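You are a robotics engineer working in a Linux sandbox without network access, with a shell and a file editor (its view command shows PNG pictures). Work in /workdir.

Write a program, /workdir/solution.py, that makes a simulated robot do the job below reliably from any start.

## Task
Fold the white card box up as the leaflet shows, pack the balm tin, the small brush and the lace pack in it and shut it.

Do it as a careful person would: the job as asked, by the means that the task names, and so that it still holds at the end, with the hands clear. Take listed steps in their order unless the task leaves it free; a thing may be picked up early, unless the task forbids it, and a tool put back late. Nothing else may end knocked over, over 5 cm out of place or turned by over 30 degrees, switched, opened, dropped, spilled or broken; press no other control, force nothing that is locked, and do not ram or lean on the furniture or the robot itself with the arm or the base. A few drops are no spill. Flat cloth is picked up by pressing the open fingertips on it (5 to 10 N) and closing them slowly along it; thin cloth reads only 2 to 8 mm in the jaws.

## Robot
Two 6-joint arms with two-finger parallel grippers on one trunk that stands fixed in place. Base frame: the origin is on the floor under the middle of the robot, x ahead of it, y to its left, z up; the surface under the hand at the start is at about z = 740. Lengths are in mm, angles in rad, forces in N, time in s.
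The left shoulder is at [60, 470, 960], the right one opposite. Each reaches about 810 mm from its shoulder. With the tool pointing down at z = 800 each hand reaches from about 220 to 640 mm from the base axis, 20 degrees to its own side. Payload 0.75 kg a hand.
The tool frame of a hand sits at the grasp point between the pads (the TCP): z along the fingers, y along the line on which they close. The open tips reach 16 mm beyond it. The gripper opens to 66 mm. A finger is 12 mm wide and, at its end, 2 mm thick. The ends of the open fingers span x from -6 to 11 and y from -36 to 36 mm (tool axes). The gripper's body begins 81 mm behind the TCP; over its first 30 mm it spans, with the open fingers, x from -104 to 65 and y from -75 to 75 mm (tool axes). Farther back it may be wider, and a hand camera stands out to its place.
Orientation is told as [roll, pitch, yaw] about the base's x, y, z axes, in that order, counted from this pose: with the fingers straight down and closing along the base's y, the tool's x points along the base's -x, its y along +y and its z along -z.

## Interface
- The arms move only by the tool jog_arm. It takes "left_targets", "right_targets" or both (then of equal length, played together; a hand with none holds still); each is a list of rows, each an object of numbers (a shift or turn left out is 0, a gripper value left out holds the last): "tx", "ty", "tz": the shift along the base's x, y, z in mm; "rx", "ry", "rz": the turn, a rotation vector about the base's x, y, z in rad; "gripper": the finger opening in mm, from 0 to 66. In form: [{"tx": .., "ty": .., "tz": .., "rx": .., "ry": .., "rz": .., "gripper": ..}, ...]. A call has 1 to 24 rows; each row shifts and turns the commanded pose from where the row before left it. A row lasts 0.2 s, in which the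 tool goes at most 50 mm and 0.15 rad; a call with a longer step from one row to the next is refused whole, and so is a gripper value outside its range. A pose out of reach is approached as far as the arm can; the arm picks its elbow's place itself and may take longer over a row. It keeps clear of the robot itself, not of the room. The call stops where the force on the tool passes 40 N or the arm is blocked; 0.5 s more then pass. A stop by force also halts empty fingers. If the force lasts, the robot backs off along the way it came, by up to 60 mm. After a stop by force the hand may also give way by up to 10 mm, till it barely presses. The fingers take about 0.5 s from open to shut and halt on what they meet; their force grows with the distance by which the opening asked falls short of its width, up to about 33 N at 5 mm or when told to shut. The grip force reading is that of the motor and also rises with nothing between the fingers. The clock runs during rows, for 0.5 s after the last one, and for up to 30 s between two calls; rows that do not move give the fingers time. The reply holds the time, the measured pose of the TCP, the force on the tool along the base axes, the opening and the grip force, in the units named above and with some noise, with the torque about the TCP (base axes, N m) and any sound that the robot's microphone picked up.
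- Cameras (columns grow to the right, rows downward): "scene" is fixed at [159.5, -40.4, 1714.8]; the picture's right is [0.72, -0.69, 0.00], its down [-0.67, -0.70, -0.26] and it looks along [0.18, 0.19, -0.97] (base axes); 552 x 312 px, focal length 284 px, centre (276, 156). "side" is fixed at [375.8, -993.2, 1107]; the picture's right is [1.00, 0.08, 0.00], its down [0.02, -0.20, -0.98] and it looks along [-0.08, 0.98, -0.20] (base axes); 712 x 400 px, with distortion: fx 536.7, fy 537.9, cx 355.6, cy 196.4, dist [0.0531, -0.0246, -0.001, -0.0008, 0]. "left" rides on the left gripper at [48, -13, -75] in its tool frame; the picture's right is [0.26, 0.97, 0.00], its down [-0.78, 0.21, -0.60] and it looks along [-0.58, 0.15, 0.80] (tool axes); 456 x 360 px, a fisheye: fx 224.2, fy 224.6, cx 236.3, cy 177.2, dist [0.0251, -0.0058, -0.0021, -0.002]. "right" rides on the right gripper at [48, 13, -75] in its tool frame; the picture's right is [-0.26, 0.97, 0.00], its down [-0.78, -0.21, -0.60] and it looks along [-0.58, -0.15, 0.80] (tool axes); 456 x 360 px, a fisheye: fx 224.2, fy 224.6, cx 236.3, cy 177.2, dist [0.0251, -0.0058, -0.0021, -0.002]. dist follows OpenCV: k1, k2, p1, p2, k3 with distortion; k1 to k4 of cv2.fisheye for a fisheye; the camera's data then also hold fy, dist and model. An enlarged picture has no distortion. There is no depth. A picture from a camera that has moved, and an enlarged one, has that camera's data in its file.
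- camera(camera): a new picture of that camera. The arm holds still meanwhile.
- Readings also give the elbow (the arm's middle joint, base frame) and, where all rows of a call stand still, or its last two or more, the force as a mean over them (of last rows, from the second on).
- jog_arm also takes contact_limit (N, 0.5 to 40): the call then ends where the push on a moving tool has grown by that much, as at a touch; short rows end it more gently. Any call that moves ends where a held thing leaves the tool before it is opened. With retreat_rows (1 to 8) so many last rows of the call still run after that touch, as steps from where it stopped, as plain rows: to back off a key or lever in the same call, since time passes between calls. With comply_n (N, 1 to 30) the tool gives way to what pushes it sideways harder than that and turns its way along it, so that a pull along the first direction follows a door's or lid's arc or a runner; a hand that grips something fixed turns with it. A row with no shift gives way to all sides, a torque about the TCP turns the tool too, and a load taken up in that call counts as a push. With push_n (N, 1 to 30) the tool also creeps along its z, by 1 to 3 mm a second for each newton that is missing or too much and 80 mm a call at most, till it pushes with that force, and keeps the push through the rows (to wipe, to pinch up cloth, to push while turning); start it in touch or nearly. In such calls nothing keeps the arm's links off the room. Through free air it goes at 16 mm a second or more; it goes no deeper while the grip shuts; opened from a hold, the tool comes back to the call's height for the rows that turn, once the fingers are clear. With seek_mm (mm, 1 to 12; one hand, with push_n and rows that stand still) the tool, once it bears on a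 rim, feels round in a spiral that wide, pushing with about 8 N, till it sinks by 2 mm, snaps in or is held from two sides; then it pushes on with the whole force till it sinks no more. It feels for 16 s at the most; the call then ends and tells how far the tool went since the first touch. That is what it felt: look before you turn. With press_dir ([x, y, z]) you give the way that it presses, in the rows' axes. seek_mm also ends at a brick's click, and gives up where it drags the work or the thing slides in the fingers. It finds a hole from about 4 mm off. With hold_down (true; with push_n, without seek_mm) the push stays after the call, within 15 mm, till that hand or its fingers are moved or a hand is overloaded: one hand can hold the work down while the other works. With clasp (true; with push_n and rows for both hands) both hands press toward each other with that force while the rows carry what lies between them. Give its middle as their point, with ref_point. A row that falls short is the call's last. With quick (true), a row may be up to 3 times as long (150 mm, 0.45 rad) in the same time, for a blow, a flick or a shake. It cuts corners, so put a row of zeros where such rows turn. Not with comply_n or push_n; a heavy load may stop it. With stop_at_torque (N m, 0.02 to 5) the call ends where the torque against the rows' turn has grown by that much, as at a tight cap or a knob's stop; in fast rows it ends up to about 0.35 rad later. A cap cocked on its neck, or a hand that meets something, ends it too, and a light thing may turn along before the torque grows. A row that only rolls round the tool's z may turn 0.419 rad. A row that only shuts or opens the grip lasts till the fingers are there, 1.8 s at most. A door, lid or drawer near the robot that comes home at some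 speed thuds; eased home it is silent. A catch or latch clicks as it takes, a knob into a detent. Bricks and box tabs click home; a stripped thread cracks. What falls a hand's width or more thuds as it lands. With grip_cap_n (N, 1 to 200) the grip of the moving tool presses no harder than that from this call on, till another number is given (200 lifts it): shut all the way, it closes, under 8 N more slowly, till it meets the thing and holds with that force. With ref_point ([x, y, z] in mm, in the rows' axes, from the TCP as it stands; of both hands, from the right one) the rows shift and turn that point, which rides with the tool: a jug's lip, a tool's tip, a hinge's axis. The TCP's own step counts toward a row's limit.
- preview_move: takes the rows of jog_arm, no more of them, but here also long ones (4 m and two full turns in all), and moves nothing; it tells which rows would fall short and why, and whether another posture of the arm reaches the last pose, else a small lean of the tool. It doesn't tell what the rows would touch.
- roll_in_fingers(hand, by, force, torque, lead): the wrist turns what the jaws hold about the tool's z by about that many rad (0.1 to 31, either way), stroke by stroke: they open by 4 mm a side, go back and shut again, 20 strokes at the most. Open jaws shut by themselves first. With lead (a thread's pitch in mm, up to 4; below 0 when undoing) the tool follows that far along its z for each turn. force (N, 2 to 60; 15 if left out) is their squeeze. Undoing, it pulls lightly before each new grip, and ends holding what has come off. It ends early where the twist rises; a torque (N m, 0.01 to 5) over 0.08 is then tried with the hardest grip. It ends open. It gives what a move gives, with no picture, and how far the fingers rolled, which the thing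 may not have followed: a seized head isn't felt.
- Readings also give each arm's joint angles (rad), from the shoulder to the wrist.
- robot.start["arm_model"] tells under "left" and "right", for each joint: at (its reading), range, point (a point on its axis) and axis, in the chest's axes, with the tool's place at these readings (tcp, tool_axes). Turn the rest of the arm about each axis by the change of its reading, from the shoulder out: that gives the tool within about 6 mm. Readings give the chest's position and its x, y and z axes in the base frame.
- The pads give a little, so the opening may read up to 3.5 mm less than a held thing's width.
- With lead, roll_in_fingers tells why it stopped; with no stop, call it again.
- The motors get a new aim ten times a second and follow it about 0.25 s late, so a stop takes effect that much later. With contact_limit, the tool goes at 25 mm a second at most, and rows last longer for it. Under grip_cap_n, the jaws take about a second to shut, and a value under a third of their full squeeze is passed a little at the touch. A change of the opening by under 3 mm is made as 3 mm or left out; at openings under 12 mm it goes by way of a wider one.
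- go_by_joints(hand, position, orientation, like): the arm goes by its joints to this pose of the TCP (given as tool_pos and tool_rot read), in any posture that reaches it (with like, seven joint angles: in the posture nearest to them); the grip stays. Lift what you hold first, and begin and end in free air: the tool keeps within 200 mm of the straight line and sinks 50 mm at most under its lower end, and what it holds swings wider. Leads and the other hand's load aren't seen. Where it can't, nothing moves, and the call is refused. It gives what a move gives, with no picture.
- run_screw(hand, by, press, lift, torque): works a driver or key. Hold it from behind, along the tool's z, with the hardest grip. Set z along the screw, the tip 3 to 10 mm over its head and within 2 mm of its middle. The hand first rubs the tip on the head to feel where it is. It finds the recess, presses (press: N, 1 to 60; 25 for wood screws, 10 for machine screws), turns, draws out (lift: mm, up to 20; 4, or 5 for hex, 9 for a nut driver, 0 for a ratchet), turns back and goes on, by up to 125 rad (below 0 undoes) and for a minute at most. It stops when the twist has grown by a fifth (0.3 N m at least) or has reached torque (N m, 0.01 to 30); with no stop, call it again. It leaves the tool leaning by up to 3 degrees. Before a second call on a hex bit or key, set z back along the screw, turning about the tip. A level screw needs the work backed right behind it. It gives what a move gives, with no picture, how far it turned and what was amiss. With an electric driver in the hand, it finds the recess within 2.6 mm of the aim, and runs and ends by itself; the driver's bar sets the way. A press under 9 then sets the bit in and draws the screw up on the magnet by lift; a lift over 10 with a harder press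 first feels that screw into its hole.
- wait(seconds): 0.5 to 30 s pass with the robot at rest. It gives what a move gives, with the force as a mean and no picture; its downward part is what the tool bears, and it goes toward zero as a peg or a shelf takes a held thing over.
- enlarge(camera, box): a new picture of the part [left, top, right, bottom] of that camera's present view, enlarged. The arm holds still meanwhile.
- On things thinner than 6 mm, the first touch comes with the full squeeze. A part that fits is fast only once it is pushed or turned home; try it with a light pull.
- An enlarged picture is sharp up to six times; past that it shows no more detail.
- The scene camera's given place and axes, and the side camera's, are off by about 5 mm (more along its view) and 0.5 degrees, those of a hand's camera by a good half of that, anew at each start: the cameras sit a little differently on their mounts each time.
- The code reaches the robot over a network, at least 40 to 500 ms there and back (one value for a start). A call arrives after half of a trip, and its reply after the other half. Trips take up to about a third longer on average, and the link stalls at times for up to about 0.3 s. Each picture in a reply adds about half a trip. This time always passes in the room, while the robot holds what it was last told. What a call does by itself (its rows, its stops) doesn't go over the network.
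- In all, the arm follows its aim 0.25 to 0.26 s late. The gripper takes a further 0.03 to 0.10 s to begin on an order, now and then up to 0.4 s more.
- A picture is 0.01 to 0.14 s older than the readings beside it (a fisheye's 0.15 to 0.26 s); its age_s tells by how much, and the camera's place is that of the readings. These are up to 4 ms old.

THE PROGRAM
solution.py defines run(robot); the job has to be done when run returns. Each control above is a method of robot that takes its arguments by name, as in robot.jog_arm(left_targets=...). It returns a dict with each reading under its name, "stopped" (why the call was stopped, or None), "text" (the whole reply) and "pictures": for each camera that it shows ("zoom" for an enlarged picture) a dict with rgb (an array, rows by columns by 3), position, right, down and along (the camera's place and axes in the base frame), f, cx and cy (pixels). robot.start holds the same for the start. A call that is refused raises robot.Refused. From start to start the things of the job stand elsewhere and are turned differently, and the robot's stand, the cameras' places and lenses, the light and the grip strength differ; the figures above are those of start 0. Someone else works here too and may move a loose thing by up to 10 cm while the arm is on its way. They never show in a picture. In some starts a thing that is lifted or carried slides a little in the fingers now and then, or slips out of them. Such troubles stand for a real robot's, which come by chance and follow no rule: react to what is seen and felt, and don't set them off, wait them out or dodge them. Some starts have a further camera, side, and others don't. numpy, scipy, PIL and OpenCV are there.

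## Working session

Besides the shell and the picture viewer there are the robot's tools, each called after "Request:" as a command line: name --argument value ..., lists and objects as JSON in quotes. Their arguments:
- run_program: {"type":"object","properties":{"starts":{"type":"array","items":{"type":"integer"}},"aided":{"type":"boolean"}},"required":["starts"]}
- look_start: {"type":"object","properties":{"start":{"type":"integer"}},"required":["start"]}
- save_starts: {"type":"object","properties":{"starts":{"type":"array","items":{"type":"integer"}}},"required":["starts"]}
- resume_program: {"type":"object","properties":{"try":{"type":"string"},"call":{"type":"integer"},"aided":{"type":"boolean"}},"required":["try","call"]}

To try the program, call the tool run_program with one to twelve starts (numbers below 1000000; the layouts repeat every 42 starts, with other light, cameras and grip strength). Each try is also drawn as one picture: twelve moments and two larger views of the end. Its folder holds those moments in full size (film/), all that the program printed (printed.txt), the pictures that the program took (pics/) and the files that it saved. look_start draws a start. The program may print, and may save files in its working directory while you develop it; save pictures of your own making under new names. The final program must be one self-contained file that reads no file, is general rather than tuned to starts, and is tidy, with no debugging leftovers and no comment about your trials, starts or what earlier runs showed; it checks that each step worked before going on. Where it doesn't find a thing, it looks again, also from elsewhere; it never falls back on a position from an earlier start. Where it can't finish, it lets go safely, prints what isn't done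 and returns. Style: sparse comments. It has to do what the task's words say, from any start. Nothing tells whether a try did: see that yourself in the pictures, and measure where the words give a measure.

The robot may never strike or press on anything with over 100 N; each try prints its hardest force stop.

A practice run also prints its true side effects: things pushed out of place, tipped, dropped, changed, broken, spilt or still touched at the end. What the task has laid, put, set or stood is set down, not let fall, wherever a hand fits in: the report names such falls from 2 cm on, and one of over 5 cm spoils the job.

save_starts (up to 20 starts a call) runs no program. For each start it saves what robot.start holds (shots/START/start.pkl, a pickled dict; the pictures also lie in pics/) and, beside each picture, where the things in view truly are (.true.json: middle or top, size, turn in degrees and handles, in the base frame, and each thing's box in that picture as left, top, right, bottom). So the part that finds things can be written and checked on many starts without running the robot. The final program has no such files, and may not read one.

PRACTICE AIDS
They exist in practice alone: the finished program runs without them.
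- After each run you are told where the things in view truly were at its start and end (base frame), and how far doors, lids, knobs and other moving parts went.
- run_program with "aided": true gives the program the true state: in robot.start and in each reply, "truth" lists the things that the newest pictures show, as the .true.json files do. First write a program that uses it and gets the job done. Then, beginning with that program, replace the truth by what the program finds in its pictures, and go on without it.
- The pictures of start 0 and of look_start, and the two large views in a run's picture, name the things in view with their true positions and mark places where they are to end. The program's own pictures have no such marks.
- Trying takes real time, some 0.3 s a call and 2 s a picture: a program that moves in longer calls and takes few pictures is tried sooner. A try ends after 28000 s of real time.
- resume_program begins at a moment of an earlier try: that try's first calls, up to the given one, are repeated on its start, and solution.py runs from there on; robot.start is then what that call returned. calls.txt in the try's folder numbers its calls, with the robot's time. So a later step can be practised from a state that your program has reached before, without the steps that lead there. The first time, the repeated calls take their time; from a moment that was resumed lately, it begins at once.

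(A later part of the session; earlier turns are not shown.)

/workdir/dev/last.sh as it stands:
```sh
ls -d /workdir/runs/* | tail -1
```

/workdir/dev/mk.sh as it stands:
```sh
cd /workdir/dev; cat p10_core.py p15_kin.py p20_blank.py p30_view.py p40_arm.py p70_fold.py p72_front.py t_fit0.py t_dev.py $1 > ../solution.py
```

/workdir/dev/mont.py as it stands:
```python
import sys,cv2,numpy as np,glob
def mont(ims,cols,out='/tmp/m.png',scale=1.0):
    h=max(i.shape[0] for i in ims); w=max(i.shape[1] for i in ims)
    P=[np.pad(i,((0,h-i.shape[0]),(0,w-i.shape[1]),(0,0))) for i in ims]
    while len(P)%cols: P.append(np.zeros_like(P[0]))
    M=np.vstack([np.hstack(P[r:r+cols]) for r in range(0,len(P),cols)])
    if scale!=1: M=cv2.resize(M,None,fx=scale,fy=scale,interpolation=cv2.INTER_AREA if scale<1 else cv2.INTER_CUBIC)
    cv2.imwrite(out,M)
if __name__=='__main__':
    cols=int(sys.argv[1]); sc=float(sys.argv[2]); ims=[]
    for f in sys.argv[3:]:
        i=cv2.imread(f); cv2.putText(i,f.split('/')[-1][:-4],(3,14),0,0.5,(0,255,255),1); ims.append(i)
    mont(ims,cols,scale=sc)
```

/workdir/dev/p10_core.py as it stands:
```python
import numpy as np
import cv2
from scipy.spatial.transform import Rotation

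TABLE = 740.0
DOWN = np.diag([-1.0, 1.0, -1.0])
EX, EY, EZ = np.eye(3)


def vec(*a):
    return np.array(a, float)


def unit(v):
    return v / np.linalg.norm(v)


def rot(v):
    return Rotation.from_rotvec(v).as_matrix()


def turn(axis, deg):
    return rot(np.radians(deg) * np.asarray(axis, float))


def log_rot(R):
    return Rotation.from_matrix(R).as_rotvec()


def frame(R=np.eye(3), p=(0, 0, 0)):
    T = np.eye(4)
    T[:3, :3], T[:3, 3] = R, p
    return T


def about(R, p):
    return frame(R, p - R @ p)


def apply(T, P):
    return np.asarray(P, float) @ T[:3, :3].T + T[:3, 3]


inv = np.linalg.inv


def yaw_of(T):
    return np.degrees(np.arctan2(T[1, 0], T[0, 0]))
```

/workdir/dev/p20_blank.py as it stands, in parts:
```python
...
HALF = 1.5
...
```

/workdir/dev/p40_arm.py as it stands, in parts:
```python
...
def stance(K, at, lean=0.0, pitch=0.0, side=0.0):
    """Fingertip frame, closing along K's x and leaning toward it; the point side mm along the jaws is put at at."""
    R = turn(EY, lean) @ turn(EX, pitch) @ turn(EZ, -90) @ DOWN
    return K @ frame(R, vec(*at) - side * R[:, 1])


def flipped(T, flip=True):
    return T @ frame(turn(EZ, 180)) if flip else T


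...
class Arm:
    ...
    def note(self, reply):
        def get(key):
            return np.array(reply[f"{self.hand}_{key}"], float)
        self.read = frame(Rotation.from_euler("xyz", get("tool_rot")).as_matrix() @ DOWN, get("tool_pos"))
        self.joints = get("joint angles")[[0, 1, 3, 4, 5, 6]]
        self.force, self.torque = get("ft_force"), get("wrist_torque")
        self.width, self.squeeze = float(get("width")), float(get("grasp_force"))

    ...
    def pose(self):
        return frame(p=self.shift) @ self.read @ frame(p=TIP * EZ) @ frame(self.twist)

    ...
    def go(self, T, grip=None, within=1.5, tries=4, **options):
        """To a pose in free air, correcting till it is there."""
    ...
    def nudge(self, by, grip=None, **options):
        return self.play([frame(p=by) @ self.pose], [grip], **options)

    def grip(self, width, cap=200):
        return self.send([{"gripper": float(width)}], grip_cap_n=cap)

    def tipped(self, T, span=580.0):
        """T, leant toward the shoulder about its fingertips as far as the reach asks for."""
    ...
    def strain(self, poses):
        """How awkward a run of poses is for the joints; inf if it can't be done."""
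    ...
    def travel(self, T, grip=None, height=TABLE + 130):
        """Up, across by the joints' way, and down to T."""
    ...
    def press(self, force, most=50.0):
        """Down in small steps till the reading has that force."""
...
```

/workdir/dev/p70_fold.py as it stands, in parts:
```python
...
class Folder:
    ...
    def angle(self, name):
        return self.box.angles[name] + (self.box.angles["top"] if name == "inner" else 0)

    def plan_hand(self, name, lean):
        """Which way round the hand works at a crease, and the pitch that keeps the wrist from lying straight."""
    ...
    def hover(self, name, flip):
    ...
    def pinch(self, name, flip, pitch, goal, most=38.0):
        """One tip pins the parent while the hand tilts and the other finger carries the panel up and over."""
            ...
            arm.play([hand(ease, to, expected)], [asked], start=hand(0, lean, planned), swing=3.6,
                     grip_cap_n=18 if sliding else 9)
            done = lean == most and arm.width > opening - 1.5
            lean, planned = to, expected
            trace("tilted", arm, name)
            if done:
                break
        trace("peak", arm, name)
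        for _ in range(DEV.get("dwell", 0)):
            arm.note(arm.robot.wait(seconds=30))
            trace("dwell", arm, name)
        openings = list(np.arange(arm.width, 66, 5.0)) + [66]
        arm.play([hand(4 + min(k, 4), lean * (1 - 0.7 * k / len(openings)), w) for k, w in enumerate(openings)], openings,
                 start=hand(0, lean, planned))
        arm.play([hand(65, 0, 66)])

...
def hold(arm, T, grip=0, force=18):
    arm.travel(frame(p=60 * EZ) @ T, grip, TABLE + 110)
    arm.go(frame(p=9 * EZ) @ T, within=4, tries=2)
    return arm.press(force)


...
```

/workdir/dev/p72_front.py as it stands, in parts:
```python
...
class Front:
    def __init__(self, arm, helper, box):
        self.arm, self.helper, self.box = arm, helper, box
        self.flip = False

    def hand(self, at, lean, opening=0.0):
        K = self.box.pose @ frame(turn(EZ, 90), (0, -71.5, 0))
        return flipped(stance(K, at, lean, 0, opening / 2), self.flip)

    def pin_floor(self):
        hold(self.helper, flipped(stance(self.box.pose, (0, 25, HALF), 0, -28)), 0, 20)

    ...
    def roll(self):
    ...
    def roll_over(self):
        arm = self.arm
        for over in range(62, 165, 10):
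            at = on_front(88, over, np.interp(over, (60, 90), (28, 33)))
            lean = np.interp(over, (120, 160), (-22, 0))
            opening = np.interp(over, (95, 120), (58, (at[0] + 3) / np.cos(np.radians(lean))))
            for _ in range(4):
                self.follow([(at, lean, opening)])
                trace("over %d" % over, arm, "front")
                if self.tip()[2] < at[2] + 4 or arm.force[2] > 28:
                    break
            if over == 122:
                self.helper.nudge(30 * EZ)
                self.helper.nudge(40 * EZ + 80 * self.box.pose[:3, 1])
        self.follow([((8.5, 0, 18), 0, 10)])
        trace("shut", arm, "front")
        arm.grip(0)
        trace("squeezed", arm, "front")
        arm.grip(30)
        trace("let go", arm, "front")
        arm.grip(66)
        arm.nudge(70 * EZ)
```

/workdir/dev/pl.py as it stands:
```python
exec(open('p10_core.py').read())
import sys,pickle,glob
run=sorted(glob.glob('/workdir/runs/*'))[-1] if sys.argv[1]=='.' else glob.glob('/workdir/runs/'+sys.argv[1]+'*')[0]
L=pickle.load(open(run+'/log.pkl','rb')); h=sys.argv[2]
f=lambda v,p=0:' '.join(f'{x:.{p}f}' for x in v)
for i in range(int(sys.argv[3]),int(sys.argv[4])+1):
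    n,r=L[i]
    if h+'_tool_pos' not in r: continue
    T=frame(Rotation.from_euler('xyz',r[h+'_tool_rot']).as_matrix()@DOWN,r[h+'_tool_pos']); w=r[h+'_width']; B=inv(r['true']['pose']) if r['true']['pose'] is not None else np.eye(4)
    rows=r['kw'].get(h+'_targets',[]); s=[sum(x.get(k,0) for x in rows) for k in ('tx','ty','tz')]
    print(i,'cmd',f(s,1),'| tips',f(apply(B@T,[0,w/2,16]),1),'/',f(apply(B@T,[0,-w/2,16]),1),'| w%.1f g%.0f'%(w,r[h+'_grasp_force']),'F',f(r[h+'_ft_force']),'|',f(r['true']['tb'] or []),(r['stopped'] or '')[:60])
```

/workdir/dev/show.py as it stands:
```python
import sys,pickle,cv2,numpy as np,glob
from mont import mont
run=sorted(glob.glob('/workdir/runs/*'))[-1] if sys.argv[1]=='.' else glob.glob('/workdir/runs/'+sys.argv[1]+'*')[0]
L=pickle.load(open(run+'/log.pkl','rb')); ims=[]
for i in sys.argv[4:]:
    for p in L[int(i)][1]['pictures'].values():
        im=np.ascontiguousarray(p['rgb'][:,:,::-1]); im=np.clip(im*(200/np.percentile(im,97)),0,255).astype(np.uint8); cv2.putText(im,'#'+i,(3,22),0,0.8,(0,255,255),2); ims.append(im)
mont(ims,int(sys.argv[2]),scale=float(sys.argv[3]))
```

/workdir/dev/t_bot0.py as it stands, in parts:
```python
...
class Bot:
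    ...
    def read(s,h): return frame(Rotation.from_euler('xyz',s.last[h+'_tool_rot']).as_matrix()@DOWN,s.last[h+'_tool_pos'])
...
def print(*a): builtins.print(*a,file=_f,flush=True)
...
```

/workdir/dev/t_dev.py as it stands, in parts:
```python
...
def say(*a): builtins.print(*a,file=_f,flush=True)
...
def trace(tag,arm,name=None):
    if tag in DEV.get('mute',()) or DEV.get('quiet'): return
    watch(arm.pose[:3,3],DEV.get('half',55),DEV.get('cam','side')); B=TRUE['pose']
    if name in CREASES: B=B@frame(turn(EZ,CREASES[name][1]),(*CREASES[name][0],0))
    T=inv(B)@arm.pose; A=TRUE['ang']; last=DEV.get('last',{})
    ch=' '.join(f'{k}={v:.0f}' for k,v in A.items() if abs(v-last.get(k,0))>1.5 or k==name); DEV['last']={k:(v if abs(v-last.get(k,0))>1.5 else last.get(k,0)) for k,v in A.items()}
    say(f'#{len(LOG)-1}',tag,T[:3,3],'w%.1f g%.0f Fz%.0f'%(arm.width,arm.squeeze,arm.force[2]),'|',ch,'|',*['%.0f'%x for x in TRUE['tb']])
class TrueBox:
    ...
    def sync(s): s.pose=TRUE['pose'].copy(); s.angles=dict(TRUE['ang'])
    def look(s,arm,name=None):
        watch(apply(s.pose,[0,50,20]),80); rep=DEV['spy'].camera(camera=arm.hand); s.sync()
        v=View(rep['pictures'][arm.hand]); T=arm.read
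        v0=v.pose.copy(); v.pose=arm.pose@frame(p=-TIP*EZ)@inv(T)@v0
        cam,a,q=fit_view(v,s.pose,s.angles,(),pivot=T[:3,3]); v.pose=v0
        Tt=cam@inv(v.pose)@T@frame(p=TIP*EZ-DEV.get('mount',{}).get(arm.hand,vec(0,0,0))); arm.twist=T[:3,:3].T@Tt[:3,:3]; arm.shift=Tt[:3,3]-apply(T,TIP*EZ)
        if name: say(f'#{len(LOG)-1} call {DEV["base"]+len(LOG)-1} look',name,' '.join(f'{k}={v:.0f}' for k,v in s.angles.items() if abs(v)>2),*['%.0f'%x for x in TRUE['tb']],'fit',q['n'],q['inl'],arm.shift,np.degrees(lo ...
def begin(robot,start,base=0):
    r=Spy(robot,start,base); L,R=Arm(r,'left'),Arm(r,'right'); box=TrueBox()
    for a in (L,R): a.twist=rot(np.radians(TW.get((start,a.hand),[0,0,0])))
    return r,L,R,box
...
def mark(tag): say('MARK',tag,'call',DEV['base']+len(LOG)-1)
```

```bash
cd /workdir/dev; cat $(sh last.sh)/out.txt | cut -c1-200
```

```text
#4 cap9 [ 0.5  2.6 17.6] w8.5 g10 Fz9 | front=90 top=60 inner=120 sideR=88 fearR=90 bearR=79 sideL=88 fearL=90 bearL=78 | 354 98 742 -8 0
    front 90.5 top 59.5 inner 119.9 sideL 87.8 sideR 87.8 fearL 90.0 fearR 90.0
#7 near [-82.2 -37.2  76.5] w0.7 g0 Fz3 |  | 354 98 742 -8 0
#12 above [-76.  -52.2  60.7] w0.9 g0 Fz4 |  | 361 90 742 -7 0
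MARK above call 1094
#15 press [-76.3 -52.4  60.4] w0.9 g0 Fz9 |  | 361 90 742 -7 0
    front 90.5 top 60.9 inner 118.6 sideL 88.0 sideR 88.0 fearL 90.0 fearR 90.0
#30 press [-74.9 -51.2  53.1] w0.5 g0 Fz14 | top=61 | 361 85 742 -7 0
    front 90.5 top 61.1 inner 118.5 sideL 88.0 sideR 88.0 fearL 90.0 fearR 90.0
#38 press [-73.3 -51.   49.1] w0.5 g0 Fz22 |  | 361 83 742 -7 0
    front 90.5 top 61.1 inner 118.4 sideL 88.0 sideR 88.0 fearL 90.0 fearR 90.0
#44 press [-72.1 -51.2  48.6] w0.2 g0 Fz27 |  | 361 82 742 -7 0
    front 90.5 top 61.1 inner 118.4 sideL 88.0 sideR 88.0 fearL 90.0 fearR 90.0
#46 STOP stopped in row 1 (left hand): the force on the tool passed its limit at 40 N (the readings
#47 press [-71.7 -51.   48.4] w0.5 g0 Fz-1 |  | 362 81 741 -7 0
    front 90.5 top 60.9 inner 118.6 sideL 88.0 sideR 88.0 fearL 90.0 fearR 90.0
#54 press [-68.2 -51.5  46.5] w0.5 g0 Fz24 |  | 366 77 741 -8 0
    front 90.5 top 60.7 inner 118.8 sideL 88.0 sideR 88.0 fearL 90.0 fearR 90.0
#57 let go [6.7 0.6 3.7] w29.9 g0 Fz-0 | front=88 top=47 inner=106 | 363 73 741 -8 0
    front 88.2 top 47.2 inner 106.0 sideL 87.9 sideR 87.8 fearL 89.4 fearR 89.4
#61 call 1143 look R front=52 top=34 inner=73 sideR=83 fearR=82 bearR=79 sideL=88 fearL=86 bearL=78 364 80 742 -8 0 fit 49 46 [ 4.7 -0.2 -7.2] [ 0.5 -3.2 -0.1]
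```

```bash
cd /workdir/dev; python3 show.py . 3 0.62 4 7 12 30 38 54; python3 pl.py . right 3 30 | head -30;  python3 pl.py . left 3 30 | head -30
```

```text
3 cmd 0.0 0.0 0.0 | tips -2.6 -66.8 17.7 / -2.6 -75.3 17.6 | w8.5 g10 F -7 -10 9 | 354 98 742 -8 0 
5 cmd 0.0 0.0 0.0 | tips -2.6 -66.7 17.6 / -2.6 -75.2 17.5 | w8.5 g10 F -6 -10 9 | 354 98 742 -8 0 
6 cmd 0.0 0.0 0.0 | tips -2.6 -66.7 17.6 / -2.6 -75.2 17.5 | w8.5 g10 F -6 -9 9 | 354 98 742 -8 0 
8 cmd 0.0 0.0 0.0 | tips -2.1 -67.0 16.7 / -2.0 -76.2 16.7 | w9.2 g12 F 3 2 12 | 361 93 742 -8 0 
9 cmd 0.0 0.0 0.0 | tips -1.7 -67.4 13.8 / -1.7 -76.1 13.8 | w8.7 g8 F 2 -0 7 | 361 92 742 -8 0 
10 cmd 0.0 0.0 0.0 | tips -2.8 -67.6 13.1 / -2.8 -76.3 13.1 | w8.7 g8 F -1 -5 8 | 361 91 742 -7 0 
11 cmd 0.0 0.0 0.0 | tips -2.9 -66.8 12.9 / -2.9 -75.5 12.9 | w8.7 g8 F -0 -5 9 | 361 90 742 -7 0 
13 cmd 0.0 0.0 0.0 | tips -2.9 -66.9 12.8 / -2.9 -75.6 12.8 | w8.7 g8 F -1 -6 8 | 361 90 742 -7 0 
14 cmd 0.0 0.0 0.0 | tips -3.0 -67.2 12.7 / -3.0 -75.9 12.7 | w8.7 g8 F -4 -12 6 | 361 90 742 -7 0 
16 cmd 0.0 0.0 0.0 | tips -2.8 -67.5 12.4 / -2.8 -76.2 12.4 | w8.7 g8 F -3 -12 5 | 361 90 742 -7 0 
17 cmd 0.0 0.0 0.0 | tips -3.0 -66.9 12.0 / -2.9 -75.6 12.0 | w8.7 g8 F -4 -12 6 | 361 89 742 -7 0 
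18 cmd 0.0 0.0 0.0 | tips -2.7 -67.4 11.4 / -2.7 -76.4 11.4 | w9.0 g8 F -4 -11 5 | 361 89 742 -7 0 
19 cmd 0.0 0.0 0.0 | tips -2.8 -66.7 11.0 / -2.8 -75.4 11.0 | w8.7 g8 F -4 -13 5 | 361 88 742 -7 0 
20 cmd 0.0 0.0 0.0 | tips -3.0 -67.1 10.8 / -2.9 -75.8 10.8 | w8.7 g8 F -4 -11 5 | 361 88 742 -7 0 
21 cmd 0.0 0.0 0.0 | tips -2.9 -67.3 10.5 / -2.9 -76.0 10.5 | w8.7 g8 F -4 -12 5 | 361 88 742 -7 0 
22 cmd 0.0 0.0 0.0 | tips -2.8 -67.6 9.7 / -2.8 -76.6 9.8 | w9.0 g8 F -4 -12 5 | 361 88 742 -7 0 
23 cmd 0.0 0.0 0.0 | tips -2.8 -67.1 9.3 / -2.8 -75.8 9.4 | w8.7 g8 F -4 -12 4 | 361 87 742 -7 0 
24 cmd 0.0 0.0 0.0 | tips -2.4 -67.1 8.6 / -2.4 -76.1 8.7 | w9.0 g9 F -4 -12 4 | 361 87 742 -7 0 
25 cmd 0.0 0.0 0.0 | tips -2.4 -66.3 8.2 / -2.4 -75.3 8.3 | w9.0 g8 F -3 -12 3 | 361 86 742 -7 0 
26 cmd 0.0 0.0 0.0 | tips -2.6 -66.8 8.0 / -2.6 -75.8 8.1 | w9.0 g8 F -3 -12 3 | 361 86 742 -7 0 
27 cmd 0.0 0.0 0.0 | tips -2.4 -67.2 7.5 / -2.4 -76.2 7.6 | w9.0 g8 F -3 -12 3 | 361 86 742 -7 0 
28 cmd 0.0 0.0 0.0 | tips -2.5 -66.5 6.6 / -2.5 -75.5 6.8 | w9.0 g9 F -3 -12 3 | 361 85 742 -7 0 
29 cmd 0.0 0.0 0.0 | tips -2.6 -66.9 6.3 / -2.6 -75.6 6.5 | w8.7 g8 F -3 -11 2 | 361 85 742 -7 0 
3 cmd 0.0 0.0 0.0 | tips -8.7 105.2 59.4 / -8.0 105.1 59.4 | w0.7 g0 F 4 -2 -4 | 354 98 742 -8 0 
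5 cmd -83.9 -53.1 28.3 | tips -82.9 39.9 90.7 / -82.2 39.8 90.7 | w0.7 g0 F 5 -5 -4 | 354 98 742 -8 0 
6 cmd -7.6 -80.4 -17.2 | tips -81.5 -38.0 75.0 / -80.8 -38.1 75.0 | w0.7 g0 F -3 4 3 | 354 98 742 -8 0 
8 cmd 2.2 -29.4 -14.5 | tips -72.9 -55.1 61.5 / -72.7 -55.1 61.5 | w0.2 g0 F -5 14 10 | 361 93 742 -8 0 
9 cmd -10.3 -6.4 -1.0 | tips -73.4 -54.9 59.4 / -72.9 -54.9 59.4 | w0.5 g0 F -4 16 7 | 361 92 742 -8 0 
10 cmd -10.1 -5.6 1.1 | tips -74.6 -54.3 59.5 / -73.9 -54.3 59.6 | w0.7 g0 F -0 18 7 | 361 91 742 -7 0 
11 cmd -10.0 -4.0 1.0 | tips -75.4 -53.0 59.2 / -74.5 -53.1 59.2 | w0.9 g0 F 2 19 4 | 361 90 742 -7 0 
13 cmd 0.0 0.0 -1.0 | tips -75.7 -53.0 59.0 / -74.8 -53.0 59.0 | w0.9 g0 F 2 20 7 | 361 90 742 -7 0 
14 cmd 0.0 0.0 -1.0 | tips -75.6 -53.3 58.9 / -74.7 -53.3 58.9 | w0.9 g0 F 2 21 9 | 361 90 742 -7 0 
16 cmd 0.0 0.0 -1.3 | tips -75.4 -53.8 58.5 / -74.5 -53.8 58.5 | w0.9 g1 F 1 22 10 | 361 90 742 -7 0 
17 cmd 0.0 0.0 -1.0 | tips -75.2 -53.3 58.1 / -74.5 -53.3 58.1 | w0.7 g0 F 2 21 10 | 361 89 742 -7 0 
18 cmd 0.0 0.0 -1.0 | tips -75.1 -53.7 57.6 / -74.4 -53.7 57.6 | w0.7 g0 F 2 20 11 | 361 89 742 -7 0 
19 cmd 0.0 0.0 -1.0 | tips -75.2 -52.9 57.2 / -74.5 -53.0 57.3 | w0.7 g0 F 2 19 11 | 361 88 742 -7 0 
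20 cmd 0.0 0.0 -1.0 | tips -75.3 -53.0 56.8 / -74.6 -53.1 56.9 | w0.7 g0 F 2 20 12 | 361 88 742 -7 0 
21 cmd 0.0 0.0 -1.0 | tips -75.3 -53.1 56.4 / -74.6 -53.2 56.5 | w0.7 g0 F 1 20 11 | 361 88 742 -7 0 
22 cmd 0.0 0.0 -1.0 | tips -75.0 -53.4 55.9 / -74.3 -53.5 56.0 | w0.7 g0 F 2 20 13 | 361 88 742 -7 0 
23 cmd 0.0 0.0 -1.0 | tips -74.9 -52.7 55.6 / -74.2 -52.7 55.6 | w0.7 g0 F 3 20 12 | 361 87 742 -7 0 
24 cmd 0.0 0.0 -1.0 | tips -74.6 -53.0 54.5 / -74.1 -53.1 54.5 | w0.5 g0 F 2 20 14 | 361 87 742 -7 0 
25 cmd 0.0 0.0 -1.0 | tips -74.7 -52.2 54.2 / -74.0 -52.3 54.2 | w0.7 g0 F 2 20 14 | 361 86 742 -7 0 
26 cmd 0.0 0.0 -1.0 | tips -74.5 -52.3 53.8 / -74.0 -52.3 53.8 | w0.5 g0 F 2 20 13 | 361 86 742 -7 0 
27 cmd 0.0 0.0 -1.0 | tips -74.1 -53.0 53.1 / -73.6 -53.0 53.1 | w0.5 g0 F 3 19 14 | 361 86 742 -7 0 
28 cmd 0.0 0.0 -1.0 | tips -74.0 -52.0 52.0 / -73.5 -52.0 52.0 | w0.5 g0 F 2 20 13 | 361 85 742 -7 0 
29 cmd 0.0 0.0 -1.0 | tips -74.0 -52.1 51.6 / -73.5 -52.1 51.6 | w0.5 g0 F 4 19 14 | 361 85 742 -7 0 
```

View /tmp/m.png

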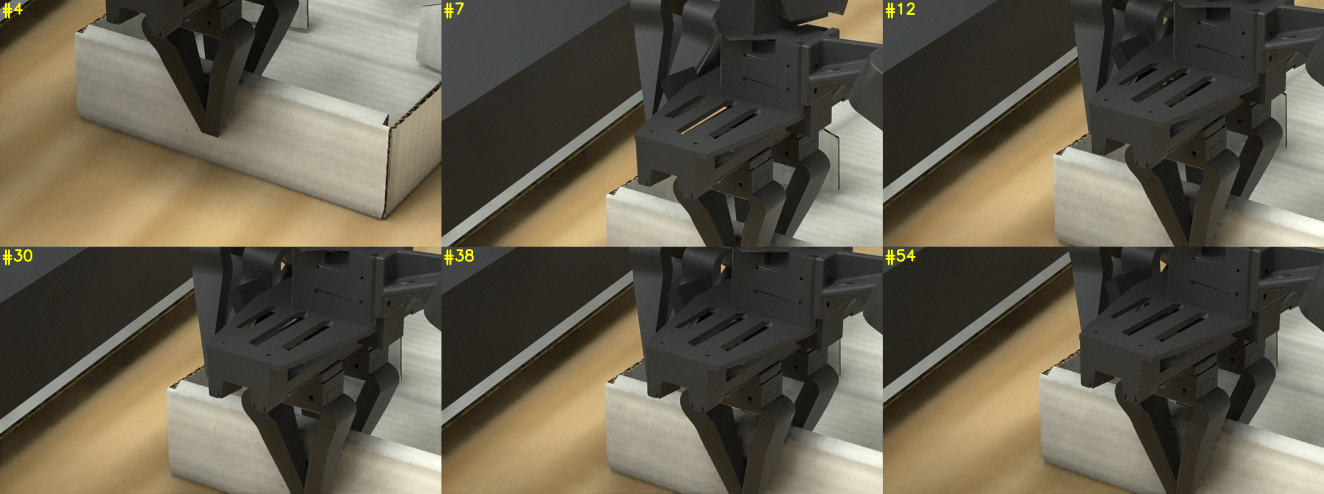

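```bash
cd /workdir/dev; cat > p45_body.py <<'EOF'
def block(x, y, h, step=14.0):
    axes = [np.linspace(a, b, int(np.ceil((b - a) / step)) + 1) for a, b in (x, y, (-h[1], -h[0]))]
    P = np.stack(np.meshgrid(*axes), -1).reshape(-1, 3)
    return P[((P == P.min(0)) | (P == P.max(0))).any(1)]


BODY = np.vstack([block((-30, 30), (-75, 75), (97, 121)), block((-112, -30), (-24, 24), (106, 158)),
                  block((30, 68), (-36, 36), (76, 120)), block((-36, 36), (-36, 36), (121, 250), 20)])


def gripper(opening):
    """Points on the gripper's surface, in the fingertip frame."""
    h = np.arange(0, 97, 8.0)
    wide, thick = np.interp(h, (0, 62), (6, 30)), np.interp(h, (0, 62), (2, 26))
    fingers = [np.stack([a * wide, b * (opening / 2 + c * thick), -h], 1)
               for a in (-1, 0, 1) for b in (-1, 1) for c in (0, 1)]
    return np.vstack(fingers + [BODY])


def clearance(P, Q):
    return cKDTree(P).query(Q)[0].min()


EOF
sed -i 's/^from scipy.spatial.transform/from scipy.spatial import cKDTree\nfrom scipy.spatial.transform/' p10_core.py
sed -i 's/p40_arm.py/p40_arm.py p45_body.py/' mk.sh
cat > lib.py <<'EOF'
import re
for f in re.search(r'cat (.*) t_dev.py',open('/workdir/dev/mk.sh').read()).group(1).split(): exec(open('/workdir/dev/'+f).read())
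np.set_printoptions(precision=1, suppress=True, linewidth=200)
class FakeArm(Arm):
    def __init__(s,hand): s.hand=hand; s.shift,s.twist=np.zeros(3),np.eye(3)
FL,FR=FakeArm('left'),FakeArm('right')
EOF
cat > d4.py <<'EOF'
exec(open('lib.py').read())
B=frame(turn(EZ,-8),(354,98,741.5)); K=B@frame(turn(EZ,90),(0,-71.5,0))
print('last test', clearance(apply(stance(K,(3,0,15)),gripper(9)),apply(flipped(stance(B,(-76,-52,61),0,-35)),gripper(0))))
for c in ((354,98),(365,125),(380,150)):
  B=frame(turn(EZ,-3),(*c,741.5)); K=B@frame(turn(EZ,90),(0,-71.5,0))
  for fl in (False,True):
    print(c,'right flip',fl,FR.strain([flipped(stance(K,at,l),fl) for at,l in (((-110,50,3),-22),((0,50,70),-22),((3,50,15),0))]))
    PR=apply(flipped(stance(K,(3,50,15)),fl),gripper(9))
    for p in (0,-20,-35):
      for f2 in (False,True):
        T=flipped(stance(B,(68,-66,54),0,p),f2); print('   left pitch',p,f2,'strain %.1f clear %.0f'%(FL.strain([T]),clearance(PR,apply(T,gripper(0)))))
EOF
python3 d4.py
```

```text
last test 2.8681541357808604
(354, 98) right flip False 1.1018515885098
   left pitch 0 False strain 0.8 clear 4
   left pitch 0 True strain 0.8 clear 4
   left pitch -20 False strain 0.0 clear 3
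   left pitch -20 True strain 0.0 clear 3
   left pitch -35 False strain 0.0 clear 6
   left pitch -35 True strain 0.0 clear 3
(354, 98) right flip True 1.1018515885098
   left pitch 0 False strain 0.8 clear 8
   left pitch 0 True strain 0.8 clear 8
   left pitch -20 False strain 0.0 clear 8
   left pitch -20 True strain 0.0 clear 8
   left pitch -35 False strain 0.0 clear 8
   left pitch -35 True strain 0.0 clear 8
(365, 125) right flip False 2.6196308057638977
   left pitch 0 False strain 0.1 clear 4
   left pitch 0 True strain 0.1 clear 4
   left pitch -20 False strain 0.0 clear 3
   left pitch -20 True strain 0.0 clear 3
   left pitch -35 False strain 0.0 clear 6
   left pitch -35 True strain 0.0 clear 3
(365, 125) right flip True 2.6196308057638977
   left pitch 0 False strain 0.1 clear 8
   left pitch 0 True strain 0.1 clear 8
   left pitch -20 False strain 0.0 clear 8
   left pitch -20 True strain 0.0 clear 8
   left pitch -35 False strain 0.0 clear 8
   left pitch -35 True strain 0.0 clear 8
(380, 150) right flip False inf
   left pitch 0 False strain 0.0 clear 4
   left pitch 0 True strain 0.0 clear 4
   left pitch -20 False strain 0.0 clear 3
   left pitch -20 True strain 0.0 clear 3
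   left pitch -35 False strain 0.0 clear 6
   left pitch -35 True strain 0.0 clear 3
(380, 150) right flip True inf
   left pitch 0 False strain 0.0 clear 8
   left pitch 0 True strain 0.0 clear 8
   left pitch -20 False strain 0.0 clear 8
   left pitch -20 True strain 0.0 clear 8
   left pitch -35 False strain 0.0 clear 8
   left pitch -35 True strain 0.0 clear 8
```

```bash
cd /workdir/dev; cat > d4.py <<'EOF'
exec(open('lib.py').read())
B=frame(turn(EZ,-3),(350,100,741.5)); K=B@frame(turn(EZ,90),(0,-71.5,0))
for fl in (False,True):
    PR=apply(flipped(stance(K,(3,52,15)),fl),gripper(9)); res=[]
    for yaw in range(0,360,30):
      for ly in (0,10,20,30):
        for lx in (0,10,20):
          T=B@frame(turn(EY,lx)@turn(EX,-ly)@turn(EZ,yaw)@DOWN,(72,-66,54)); s=FL.strain([T])
          if s<1.5: res.append((round(clearance(PR,apply(T,gripper(0)))),yaw,ly,lx,round(s,1)))
    print(fl,sorted(res)[::-1][:25])
    print([x for x in sorted(res)[::-1] if x[2]<=10][:8])
EOF
python3 d4.py
```

```text
False [(7, 210, 30, 20, np.float64(0.3)), (7, 180, 30, 20, np.float64(0.3)), (6, 270, 20, 20, np.float64(1.1)), (6, 90, 20, 20, np.float64(1.1)), (5, 330, 30, 20, np.float64(0.3)), (5, 0, 30, 0, 0.0), (4, 330, 30, 10, 0.0), (4, 330, 10, 10, np.float64(0.7)), (4, 300, 30, 20, np.float64(0.3)), (4, 300, 20, 20, np.float64(1.1)), (4, 270, 30, 0, 0.0), (4, 270, 0, 0, np.float64(0.7)), (4, 240, 30, 20, np.float64(0.3)), (4, 180, 20, 20, np.float64(1.1)), (4, 180, 20, 0, 0.0), (4, 180, 0, 0, np.float64(0.7)), (4, 120, 30, 20, np.float64(0.3)), (4, 120, 20, 20, np.float64(1.1)), (4, 90, 0, 0, np.float64(0.7)), (4, 0, 20, 20, np.float64(1.1)), (4, 0, 20, 0, 0.0), (3, 330, 20, 20, np.float64(1.1)), (3, 330, 20, 0, 0.0), (3, 270, 30, 20, np.float64(0.3)), (3, 270, 20, 0, 0.0)]
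[(4, 330, 10, 10, np.float64(0.7)), (4, 270, 0, 0, np.float64(0.7)), (4, 180, 0, 0, np.float64(0.7)), (4, 90, 0, 0, np.float64(0.7)), (3, 270, 10, 10, np.float64(0.7)), (3, 270, 10, 0, 0.0), (3, 240, 10, 10, np.float64(0.7)), (3, 210, 10, 10, np.float64(0.7))]
True [(38, 120, 20, 20, np.float64(1.1)), (33, 300, 30, 20, np.float64(0.3)), (33, 270, 20, 20, np.float64(1.1)), (33, 240, 30, 20, np.float64(0.3)), (33, 120, 30, 20, np.float64(0.3)), (33, 90, 20, 20, np.float64(1.1)), (32, 270, 30, 20, np.float64(0.3)), (32, 240, 20, 20, np.float64(1.1)), (32, 90, 30, 20, np.float64(0.3)), (32, 60, 30, 20, np.float64(0.3)), (32, 60, 20, 20, np.float64(1.1)), (30, 300, 20, 20, np.float64(1.1)), (26, 120, 10, 10, np.float64(0.8)), (25, 210, 20, 20, np.float64(1.1)), (24, 210, 30, 20, np.float64(0.3)), (23, 270, 10, 10, np.float64(0.7)), (23, 240, 10, 10, np.float64(0.7)), (23, 120, 20, 10, 0.0), (23, 90, 10, 10, np.float64(0.7)), (22, 240, 30, 10, 0.0), (21, 270, 20, 10, 0.0), (21, 90, 20, 10, 0.0), (20, 300, 30, 10, 0.0), (20, 270, 30, 10, 0.0), (20, 240, 20, 10, 0.0)]
[(26, 120, 10, 10, np.float64(0.8)), (23, 270, 10, 10, np.float64(0.7)), (23, 240, 10, 10, np.float64(0.7)), (23, 90, 10, 10, np.float64(0.7)), (14, 300, 10, 10, np.float64(0.7)), (13, 270, 10, 0, 0.0), (13, 270, 0, 0, np.float64(0.7)), (13, 90, 10, 0, 0.0)]
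```

```bash
cd /workdir/dev; cat > d4.py <<'EOF'
exec(open('lib.py').read())
B=frame(turn(EZ,-3),(360,105,741.5)); K=B@frame(turn(EZ,90),(0,-71.5,0))
for fl in (False,True):
  for pr in (0,-10,-20):
    TR=flipped(stance(K,(3,45,15),0,pr),fl); PR=apply(TR,gripper(9)); res=[]
    low=PR[PR[:,0]<195]
    for yaw in range(0,360,90):
      for ly in (10,20,30,40):
        for lx in (0,10):
          T=B@frame(turn(EY,lx)@turn(EX,-ly)@turn(EZ,yaw)@DOWN,(72,-66,54)); s=FL.strain([T])
          if s<1.5: res.append((round(clearance(PR,apply(T,gripper(0)))),yaw,ly,lx,float(round(s,1))))
    print(fl,pr,'%.1f'%FR.strain([TR]),low[:,2].min() if len(low) else None,sorted(res)[::-1][:9])
EOF
python3 d4.py
```

```text
False 0 1.3 None [(6, 270, 40, 0, 0.0), (6, 270, 30, 0, 0.0), (6, 90, 30, 0, 0.0), (4, 270, 40, 10, 0.0), (4, 90, 40, 0, 0.0), (3, 270, 30, 10, 0.0), (3, 270, 20, 10, 0.0), (3, 270, 20, 0, 0.0), (3, 270, 10, 10, 0.9)]
False -10 0.7 None [(14, 270, 40, 10, 0.0), (11, 180, 30, 10, 1.1), (8, 270, 40, 0, 0.0), (6, 90, 40, 10, 0.0), (4, 270, 20, 10, 0.0), (4, 180, 20, 10, 0.0), (4, 90, 40, 0, 0.0), (4, 90, 20, 10, 0.0), (3, 180, 20, 0, 0.0)]
False -20 0.5 979.110430036753 [(19, 270, 40, 10, 0.0), (19, 90, 40, 10, 0.0), (18, 270, 40, 0, 0.0), (12, 90, 40, 0, 0.0), (11, 180, 30, 10, 1.1), (9, 0, 40, 0, 0.0), (8, 0, 40, 10, 0.0), (5, 270, 20, 0, 0.0), (5, 90, 20, 0, 0.0)]
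True 0 1.3 None [(21, 270, 40, 10, 0.0), (21, 270, 10, 10, 0.9), (21, 90, 40, 10, 0.0), (21, 90, 10, 10, 0.9), (19, 270, 30, 10, 0.0), (19, 270, 20, 10, 0.0), (19, 90, 30, 10, 0.0), (19, 90, 20, 10, 0.0), (11, 270, 40, 0, 0.0)]
True -10 0.7 841.4410259205979 [(20, 270, 40, 10, 0.0), (20, 90, 40, 10, 0.0), (18, 270, 10, 10, 0.9), (18, 90, 10, 10, 0.9), (17, 270, 30, 10, 0.0), (17, 270, 20, 10, 0.0), (17, 180, 30, 10, 1.1), (17, 180, 20, 10, 0.0), (17, 180, 10, 10, 0.9)]
True -20 0.5 817.8011617508314 [(37, 270, 40, 10, 0.0), (37, 270, 10, 10, 0.9), (37, 90, 40, 10, 0.0), (37, 90, 10, 10, 0.9), (35, 270, 30, 10, 0.0), (35, 270, 20, 10, 0.0), (35, 90, 30, 10, 0.0), (35, 90, 20, 10, 0.0), (32, 0, 10, 10, 0.9)]
```

```bash
cd /workdir/dev; python3 - <<'EOF'
s=open('p72_front.py').read()
s=s.replace('frame(turn(EZ, 90), (0, -71.5, 0))','frame(turn(EZ, 90), (-56, -71.5, 0))').replace('self.flip = False','self.flip = True')
s=s.replace('hold(self.helper, flipped(stance(self.box.pose, (0, 25, HALF), 0, -28)), 0, 20)','hold(self.helper, flipped(stance(self.box.pose, (-20, 25, HALF), 0, -28)), 50, 20)')
i=s.index('        arm.grip(0)\n')
s=s[:i]+'''        arm.grip(0, 12)
        trace("squeezed", arm, "front")


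'''
open('p72_front.py','w').write(s)
EOF
cat > e31.py <<'EOF'
def st(): A=TRUE['ang']; say('   ',*['%s %.1f'%(k,A[k]) for k in ('front','top','inner','sideL','sideR','fearL','fearR')])
def run(robot):
    r,L,R,box=begin(robot,2,1028)
    DEV['mute']=['raised']; DEV['half']=45
    L.nudge(60*EZ); box.look(L)
    F=Front(R,L,box); F.pin_floor()
    R.travel(F.hand((-113,0,60),-15),0); box.look(R,'R'); mark('pinned')
    for k in range(3):
        if F.roll(): break
        box.look(R,'R')
    mark('raised')
    F.roll_over(); st(); box.sync()
    def hand(at): return box.pose@frame(turn(EY,10)@turn(EX,-20)@turn(EZ,90)@DOWN,at)
    say(clearance(apply(R.pose,gripper(9)),apply(hand((80,-66,54)),gripper(0))))
    L.go(hand((85,60,110)),0,4); L.go(hand((82,-40,85)),0,4); trace('near',L)
    L.go(hand((79,-66,63)),0,2); trace('above',L); mark('above')
    for f in (8,14,20,26,32):
        L.press(f,20); trace('press',L); st()
    L.nudge(vec(10,30,30))
    R.grip(30); trace('let go',R,'front'); st()
    R.grip(50); R.nudge(70*EZ); box.look(R,'R')
EOF
sh mk.sh e31.py
```

```text
(no output)
```

Request:
resume_program --try "035_start2" --call 1028 --aided true

```text
start 2: the program ran to its end; ended at 1242 s after 149 calls; force stops 0; side effects: none; picture: runs/040_start2/film.png
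truly, at the start (base frame, mm): white card box middle [346.0, 146.0, 741.0], turned -12.0 degrees; balm tin middle [515.0, -39.0, 750.0], turned 98.0 degrees; white card box inside top [346.0, 147.0, 743.0], turned -12.0 degrees; small brush middle [373.0, -131.0, 750.0], turned 59.0 degrees; lace pack middle [507.0, -147.0, 749.0], turned -116.0 degrees; white card box right side middle [459.0, 121.0, 741.0], turned to 0.0 degrees (shut 90.0, open 0.0); white card box back wall middle [367.0, 240.0, 741.0], turned to -0.0 degrees (shut 90.0, open 0.0); white card box right back ear middle [480.0, 214.0, 741.0], turned to 0.0 degrees (shut 90.0, open 0.0); white card box front wall middle [325.0, 52.0, 741.0], turned to -0.0 degrees (shut 90.0, open 0.0); white card box right front ear middle [438.0, 25.0, 741.0], turned to -0.0 degrees (shut 90.0, open 0.0); white card box wall top middle [319.0, 24.0, 741.0], turned to -0.0 degrees (shut 90.0, open 0.0); white card box left side middle [233.0, 171.0, 741.0], turned to 0.0 degrees (shut 90.0, open 0.0); white card box left back ear middle [253.0, 264.0, 741.0], turned to 0.0 degrees (shut 90.0, open 0.0); white card box lid middle [386.0, 329.0, 741.0], turned to -0.0 degrees (shut 90.0, open 0.0); white card box inner wall middle [313.0, -2.0, 741.0], turned to -0.0 degrees (shut 90.0, open 0.0); white card box right lid wing middle [490.0, 309.0, 741.0], turned to 0.0 degrees (shut 90.0, open 0.0)
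truly, at the end (base frame, mm): white card box middle [367.0, 84.0, 741.0], turned -10.0 degrees; balm tin middle [515.0, -39.0, 750.0], turned 98.0 degrees; white card box inside top [368.0, 86.0, 743.0], turned -10.0 degrees; small brush middle [373.0, -132.0, 750.0], turned 59.0 degrees; lace pack middle [507.0, -147.0, 749.0], turned -116.0 degrees; white card box right side middle [458.0, 68.0, 766.0], turned to 88.9 degrees (shut 90.0, open 0.0); white card box left front ear middle [293.0, 28.0, 767.0], turned to 89.6 degrees (shut 90.0, open 0.0); white card box right front ear middle [417.0, 6.0, 767.0], turned to 89.6 degrees (shut 90.0, open 0.0); white card box wall top middle [355.0, 17.0, 791.0], turned to 79.2 degrees (shut 90.0, open 0.0); white card box inner wall middle [356.0, 21.0, 768.0], turned to 99.8 degrees (shut 90.0, open 0.0); white card box front wall middle [355.0, 14.0, 766.0], turned to 89.5 degrees (shut 90.0, open 0.0); white card box right back ear middle [445.0, 145.0, 766.0], turned to 78.9 degrees (shut 90.0, open 0.0); white card box left side middle [277.0, 101.0, 766.0], turned to 88.9 degrees (shut 90.0, open 0.0); white card box back wall middle [385.0, 179.0, 742.0], turned to 0.0 degrees (shut 90.0, open 0.0); white card box left back ear middle [315.0, 176.0, 766.0], turned to 61.8 degrees (shut 90.0, open 0.0); white card box right lid wing middle [505.0, 252.0, 742.0], turned to 0.3 degrees (shut 90.0, open 0.0)
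truly, parts that move: white card box right side turns from 90 (shut) to 0 (open) degrees: 0 at the start, 0 to 90.9 on the way, 88.9 at the end; white card box back wall turns from 90 (shut) to 0 (open) degrees: -0 at the start, -0.8 to 0.7 on the way, 0 at the end; white card box right back ear turns from 90 (shut) to 0 (open) degrees: 0 at the start, -2.7 to 152.7 on the way, 78.9 at the end; white card box front wall turns from 90 (shut) to 0 (open) degrees: -0 at the start, -2.5 to 91 on the way, 89.5 at the end; white card box right front ear turns from 90 (shut) to 0 (open) degrees: -0 at the start, -2.5 to 151.1 on the way, 89.6 at the end; white card box wall top turns from 90 (shut) to 0 (open) degrees: -0 at the start, -0.7 to 80.8 on the way, 79.2 at the end; white card box left side turns from 90 (shut) to 0 (open) degrees: 0 at the start, 0 to 90.7 on the way, 88.9 at the end; white card box left back ear turns from 90 (shut) to 0 (open) degrees: 0 at the start, -12.1 to 147.4 on the way, 61.8 at the end
```

```bash
cd /workdir/dev; cat $(sh last.sh)/out.txt | cut -c1-200
```

```text
#20 call 1048 look R inner=21 sideR=82 fearR=79 bearR=79 sideL=88 fearL=77 bearL=49 353 94 741 -8 0 fit 142 140 [-4.   5.6 -3.3] [-0.2  0.8 -1.3]
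MARK pinned call 1048
#25 under [-103.7   53.9    1.5] w0.0 g20 Fz7 | front=-0 inner=17 sideR=82 fearR=79 bearR=79 sideL=88 fearL=77 bearL=49 | 353 94 741 -8 0
#33 call 1061 look R front=15 inner=28 sideR=82 fearR=79 bearR=79 sideL=84 fearL=78 bearL=52 357 96 741 -8 0 fit 139 135 [-3.6  4.8 -3.5] [-0.5  0.8 -1.3]
#39 under [-85.4  55.2  29.6] w0.0 g20 Fz4 | front=9 top=4 inner=42 sideL=84 bearL=52 | 357 96 741 -8 0
MARK raised call 1072
#46 over 62 [-1.4 55.7 61.7] w58.0 g0 Fz4 | front=87 top=9 inner=52 sideR=79 fearR=89 sideL=81 fearL=89 bearL=54 | 357 96 741 -8 0
#48 over 72 [ 3.5 55.5 56.8] w58.0 g1 Fz6 | front=89 top=11 inner=58 | 357 96 741 -8 0
#50 over 82 [ 6.4 55.5 51.1] w58.2 g2 Fz6 | front=90 inner=67 fearR=91 | 357 96 741 -8 0
#52 over 92 [ 8.2 55.2 43.4] w58.2 g1 Fz7 | front=90 inner=79 fearL=91 | 357 96 741 -8 0
#54 over 102 [11.1 55.1 39.4] w53.8 g0 Fz8 | front=91 inner=86 fearL=93 | 357 96 741 -8 0
#56 over 112 [14.9 55.  37.1] w46.9 g0 Fz10 | front=91 inner=93 | 357 96 741 -8 0
#58 over 122 [17.3 54.8 34. ] w39.3 g1 Fz10 | front=91 inner=100 sideR=81 fearL=91 | 357 96 741 -8 0
#61 STOP stopped in row 1 (right hand): the held thing left the tool; the commanded pose is now the
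#62 over 132 [14.4 56.2 29.5] w31.5 g17 Fz0 | front=89 inner=111 sideL=83 fearL=89 bearL=62 | 357 97 741 -8 0
#63 STOP stopped in row 1 (right hand): the held thing left the tool; the commanded pose is now the
#64 over 142 [13.4 57.3 30.2] w29.4 g5 Fz1 | front=90 inner=119 | 358 96 742 -8 0
#66 over 142 [13.4 57.3 30.2] w29.2 g6 Fz3 | front=90 | 358 96 741 -8 0
#68 over 142 [13.9 57.2 30.1] w29.2 g5 Fz9 | front=90 | 358 96 741 -8 0
#70 over 142 [14.1 56.8 28.8] w28.8 g4 Fz13 | front=90 inner=121 | 358 97 741 -8 0
#72 over 152 [13.8 58.5 24.3] w26.9 g9 Fz12 | front=90 top=20 sideL=85 | 359 96 741 -8 0
#74 over 162 [10.8 58.5 20.9] w20.9 g4 Fz11 | front=90 top=31 inner=125 | 359 93 741 -9 0
#76 shut [ 5.8 58.4 15.4] w12.7 g11 Fz11 | front=90 top=50 sideL=87 | 359 93 742 -9 0
#78 squeezed [ 3.6 58.4 13.9] w8.5 g13 Fz9 | front=91 top=58 inner=121 | 359 93 742 -9 0
    front 90.6 top 57.7 inner 121.4 sideL 87.6 sideR 81.6 fearL 90.0 fearR 90.0
24.873987769641513
#82 near [ 82.1 -38.8  84.4] w0.0 g7 Fz1 | top=60 inner=120 sideR=88 | 359 92 742 -9 0
#87 above [ 78.4 -64.3  58.7] w0.0 g7 Fz-0 |  | 359 92 742 -9 0
MARK above call 1115
#100 press [ 80.  -65.4  54.5] w0.0 g7 Fz8 |  | 359 92 742 -9 1
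    front 90.5 top 60.8 inner 118.7 sideL 88.0 sideR 88.0 fearL 90.0 fearR 90.0
#109 press [ 80.3 -65.7  54.2] w0.0 g7 Fz14 | top=63 inner=117 | 361 91 744 -10 2
    front 90.4 top 62.8 inner 116.8 sideL 88.1 sideR 88.1 fearL 89.9 fearR 89.9
#118 press [ 80.1 -66.6  53.8] w0.0 g6 Fz20 | top=65 inner=115 | 363 89 744 -10 2
    front 90.2 top 65.0 inner 114.8 sideL 88.1 sideR 88.1 fearL 89.8 fearR 89.8
#130 press [ 79.9 -67.7  53. ] w0.0 g6 Fz26 | top=72 inner=109 | 367 86 745 -11 3
    front 89.9 top 71.5 inner 108.6 sideL 88.4 sideR 88.4 fearL 89.6 fearR 89.6
#139 TEXT ['heard: click, click']
#142 press [ 80.4 -67.   52.2] w0.0 g6 Fz33 | top=80 inner=100 sideL=89 | 370 83 745 -12 3
    front 89.6 top 80.2 inner 100.2 sideL 88.8 sideR 88.8 fearL 89.6 fearR 89.6
#145 let go [ 4.4 58.1 11.3] w29.7 g0 Fz1 | front=90 | 367 84 741 -10 0
    front 89.5 top 79.2 inner 99.8 sideL 88.9 sideR 88.9 fearL 89.6 fearR 89.6
#149 call 1177 look R front=90 top=79 inner=100 sideR=89 fearR=90 bearR=79 sideL=89 fearL=90 bearL=62 367 84 741 -10 0 fit 13 11 [-1.3  4.9 -4.2] [-0.8  1.3 -1.3]
```

```bash
cd /workdir/dev; python3 - <<'EOF'
s=open('p70_fold.py').read()
s=s.replace('''        for _ in range(DEV.get("dwell", 0)):
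            arm.note(arm.robot.wait(seconds=30))
            trace("dwell", arm, name)
''','')
open('p70_fold.py','w').write(s)
EOF
cat > e32.py <<'EOF'
def run(robot):
    r,L,R,box=begin(robot,2,1177)
    R.travel(R.tipped(stance(box.pose,(0,-300,100))))
    L.nudge(50*EZ); L.travel(flipped(stance(box.pose,(0,200,100)),True),66); box.look(L,'L')
    DEV['mute']=['pressed','tilted']
    F=Folder(L,box)
    for name,goal,want in (('wingL',160,88),('wingR',160,88),('flap',105,42)):
        flip,pitch=F.plan_hand(name,36); say(flip,pitch)
        for k in range(9):
            F.hover(name,flip)
            if F.angle(name)>want: break
            F.pinch(name,flip,pitch,goal)
        mark(name)
EOF
sh mk.sh e32.py
```

```text
(no output)
```

Request:
resume_program --try "040_start2" --call 1177 --aided true

```text
start 2: the program ran to its end; ended at 1764 s after 406 calls; force stops 0; side effects: none; picture: runs/041_start2/film.png
truly, at the start (base frame, mm): white card box middle [346.0, 146.0, 741.0], turned -12.0 degrees; balm tin middle [515.0, -39.0, 750.0], turned 98.0 degrees; white card box inside top [346.0, 147.0, 743.0], turned -12.0 degrees; small brush middle [373.0, -131.0, 750.0], turned 59.0 degrees; lace pack middle [507.0, -147.0, 749.0], turned -116.0 degrees; white card box right side middle [459.0, 121.0, 741.0], turned to 0.0 degrees (shut 90.0, open 0.0); white card box back wall middle [367.0, 240.0, 741.0], turned to -0.0 degrees (shut 90.0, open 0.0); white card box right back ear middle [480.0, 214.0, 741.0], turned to 0.0 degrees (shut 90.0, open 0.0); white card box front wall middle [325.0, 52.0, 741.0], turned to -0.0 degrees (shut 90.0, open 0.0); white card box right front ear middle [438.0, 25.0, 741.0],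 turned to -0.0 degrees (shut 90.0, open 0.0); white card box wall top middle [319.0, 24.0, 741.0], turned to -0.0 degrees (shut 90.0, open 0.0); white card box left side middle [233.0, 171.0, 741.0], turned to 0.0 degrees (shut 90.0, open 0.0); white card box left back ear middle [253.0, 264.0, 741.0], turned to 0.0 degrees (shut 90.0, open 0.0); white card box lid middle [386.0, 329.0, 741.0], turned to -0.0 degrees (shut 90.0, open 0.0); white card box inner wall middle [313.0, -2.0, 741.0], turned to -0.0 degrees (shut 90.0, open 0.0); white card box right lid wing middle [490.0, 309.0, 741.0], turned to 0.0 degrees (shut 90.0, open 0.0)
truly, at the end (base frame, mm): white card box middle [406.0, 24.0, 742.0], turned -14.0 degrees; balm tin middle [520.0, -42.0, 750.0], turned 98.0 degrees; white card box inside top [407.0, 25.0, 743.0], turned -14.0 degrees; small brush middle [373.0, -132.0, 750.0], turned 59.0 degrees; lace pack middle [507.0, -147.0, 749.0], turned -116.0 degrees; white card box lid flap middle [472.0, 284.0, 755.0], turned to 43.6 degrees (shut 90.0, open 0.0); black cream dauber middle [345.0, -285.0, 769.0], turned -90.0 degrees; blue cream dauber middle [270.0, -285.0, 769.0], turned -90.0 degrees; white card box lid middle [452.0, 205.0, 741.0], turned to 0.0 degrees (shut 90.0, open 0.0); white card box left lid wing middle [368.0, 230.0, 760.0], turned to 87.9 degrees (shut 90.0, open 0.0); white cream dauber middle [420.0, -285.0, 769.0], turned -90.0 degrees; white card box right lid wing middle [555.0, 182.0, 742.0], turned to 0.5 degrees (shut 90.0, open 0.0); white cream jar middle [345.0, -355.0, 760.0], turned -90.0 degrees; brown cream jar middle [270.0, -355.0, 760.0], turned -90.0 degrees; white card box wall top middle [389.0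, -43.0, 791.0], turned to 78.7 degrees (shut 90.0, open 0.0); white card box front wall middle [389.0, -46.0, 766.0], turned to 89.5 degrees (shut 90.0, open 0.0)
truly, parts that move: white card box right side turns from 90 (shut) to 0 (open) degrees: 0 at the start, 0 to 88.9 on the way, 88.9 at the end; white card box back wall turns from 90 (shut) to 0 (open) degrees: -0 at the start, -0.8 to 0.2 on the way, -0 at the end; white card box right back ear turns from 90 (shut) to 0 (open) degrees: 0 at the start, 0 to 79 on the way, 78.7 at the end; white card box front wall turns from 90 (shut) to 0 (open) degrees: -0 at the start, -0.1 to 91 on the way, 89.5 at the end; white card box right front ear turns from 90 (shut) to 0 (open) degrees: -0 at the start, -0 to 92.1 on the way, 89.6 at the end; white card box wall top turns from 90 (shut) to 0 (open) degrees: -0 at the start, -0.7 to 80.8 on the way, 78.7 at the end; white card box left side turns from 90 (shut) to 0 (open) degrees: 0 at the start, 0 to 88.9 on the way, 88.9 at the end; white card box left back ear turns from 90 (shut) to 0 (open) degrees: 0 at the start, 0 to 77.9 on the way, 62.6 at the end
```

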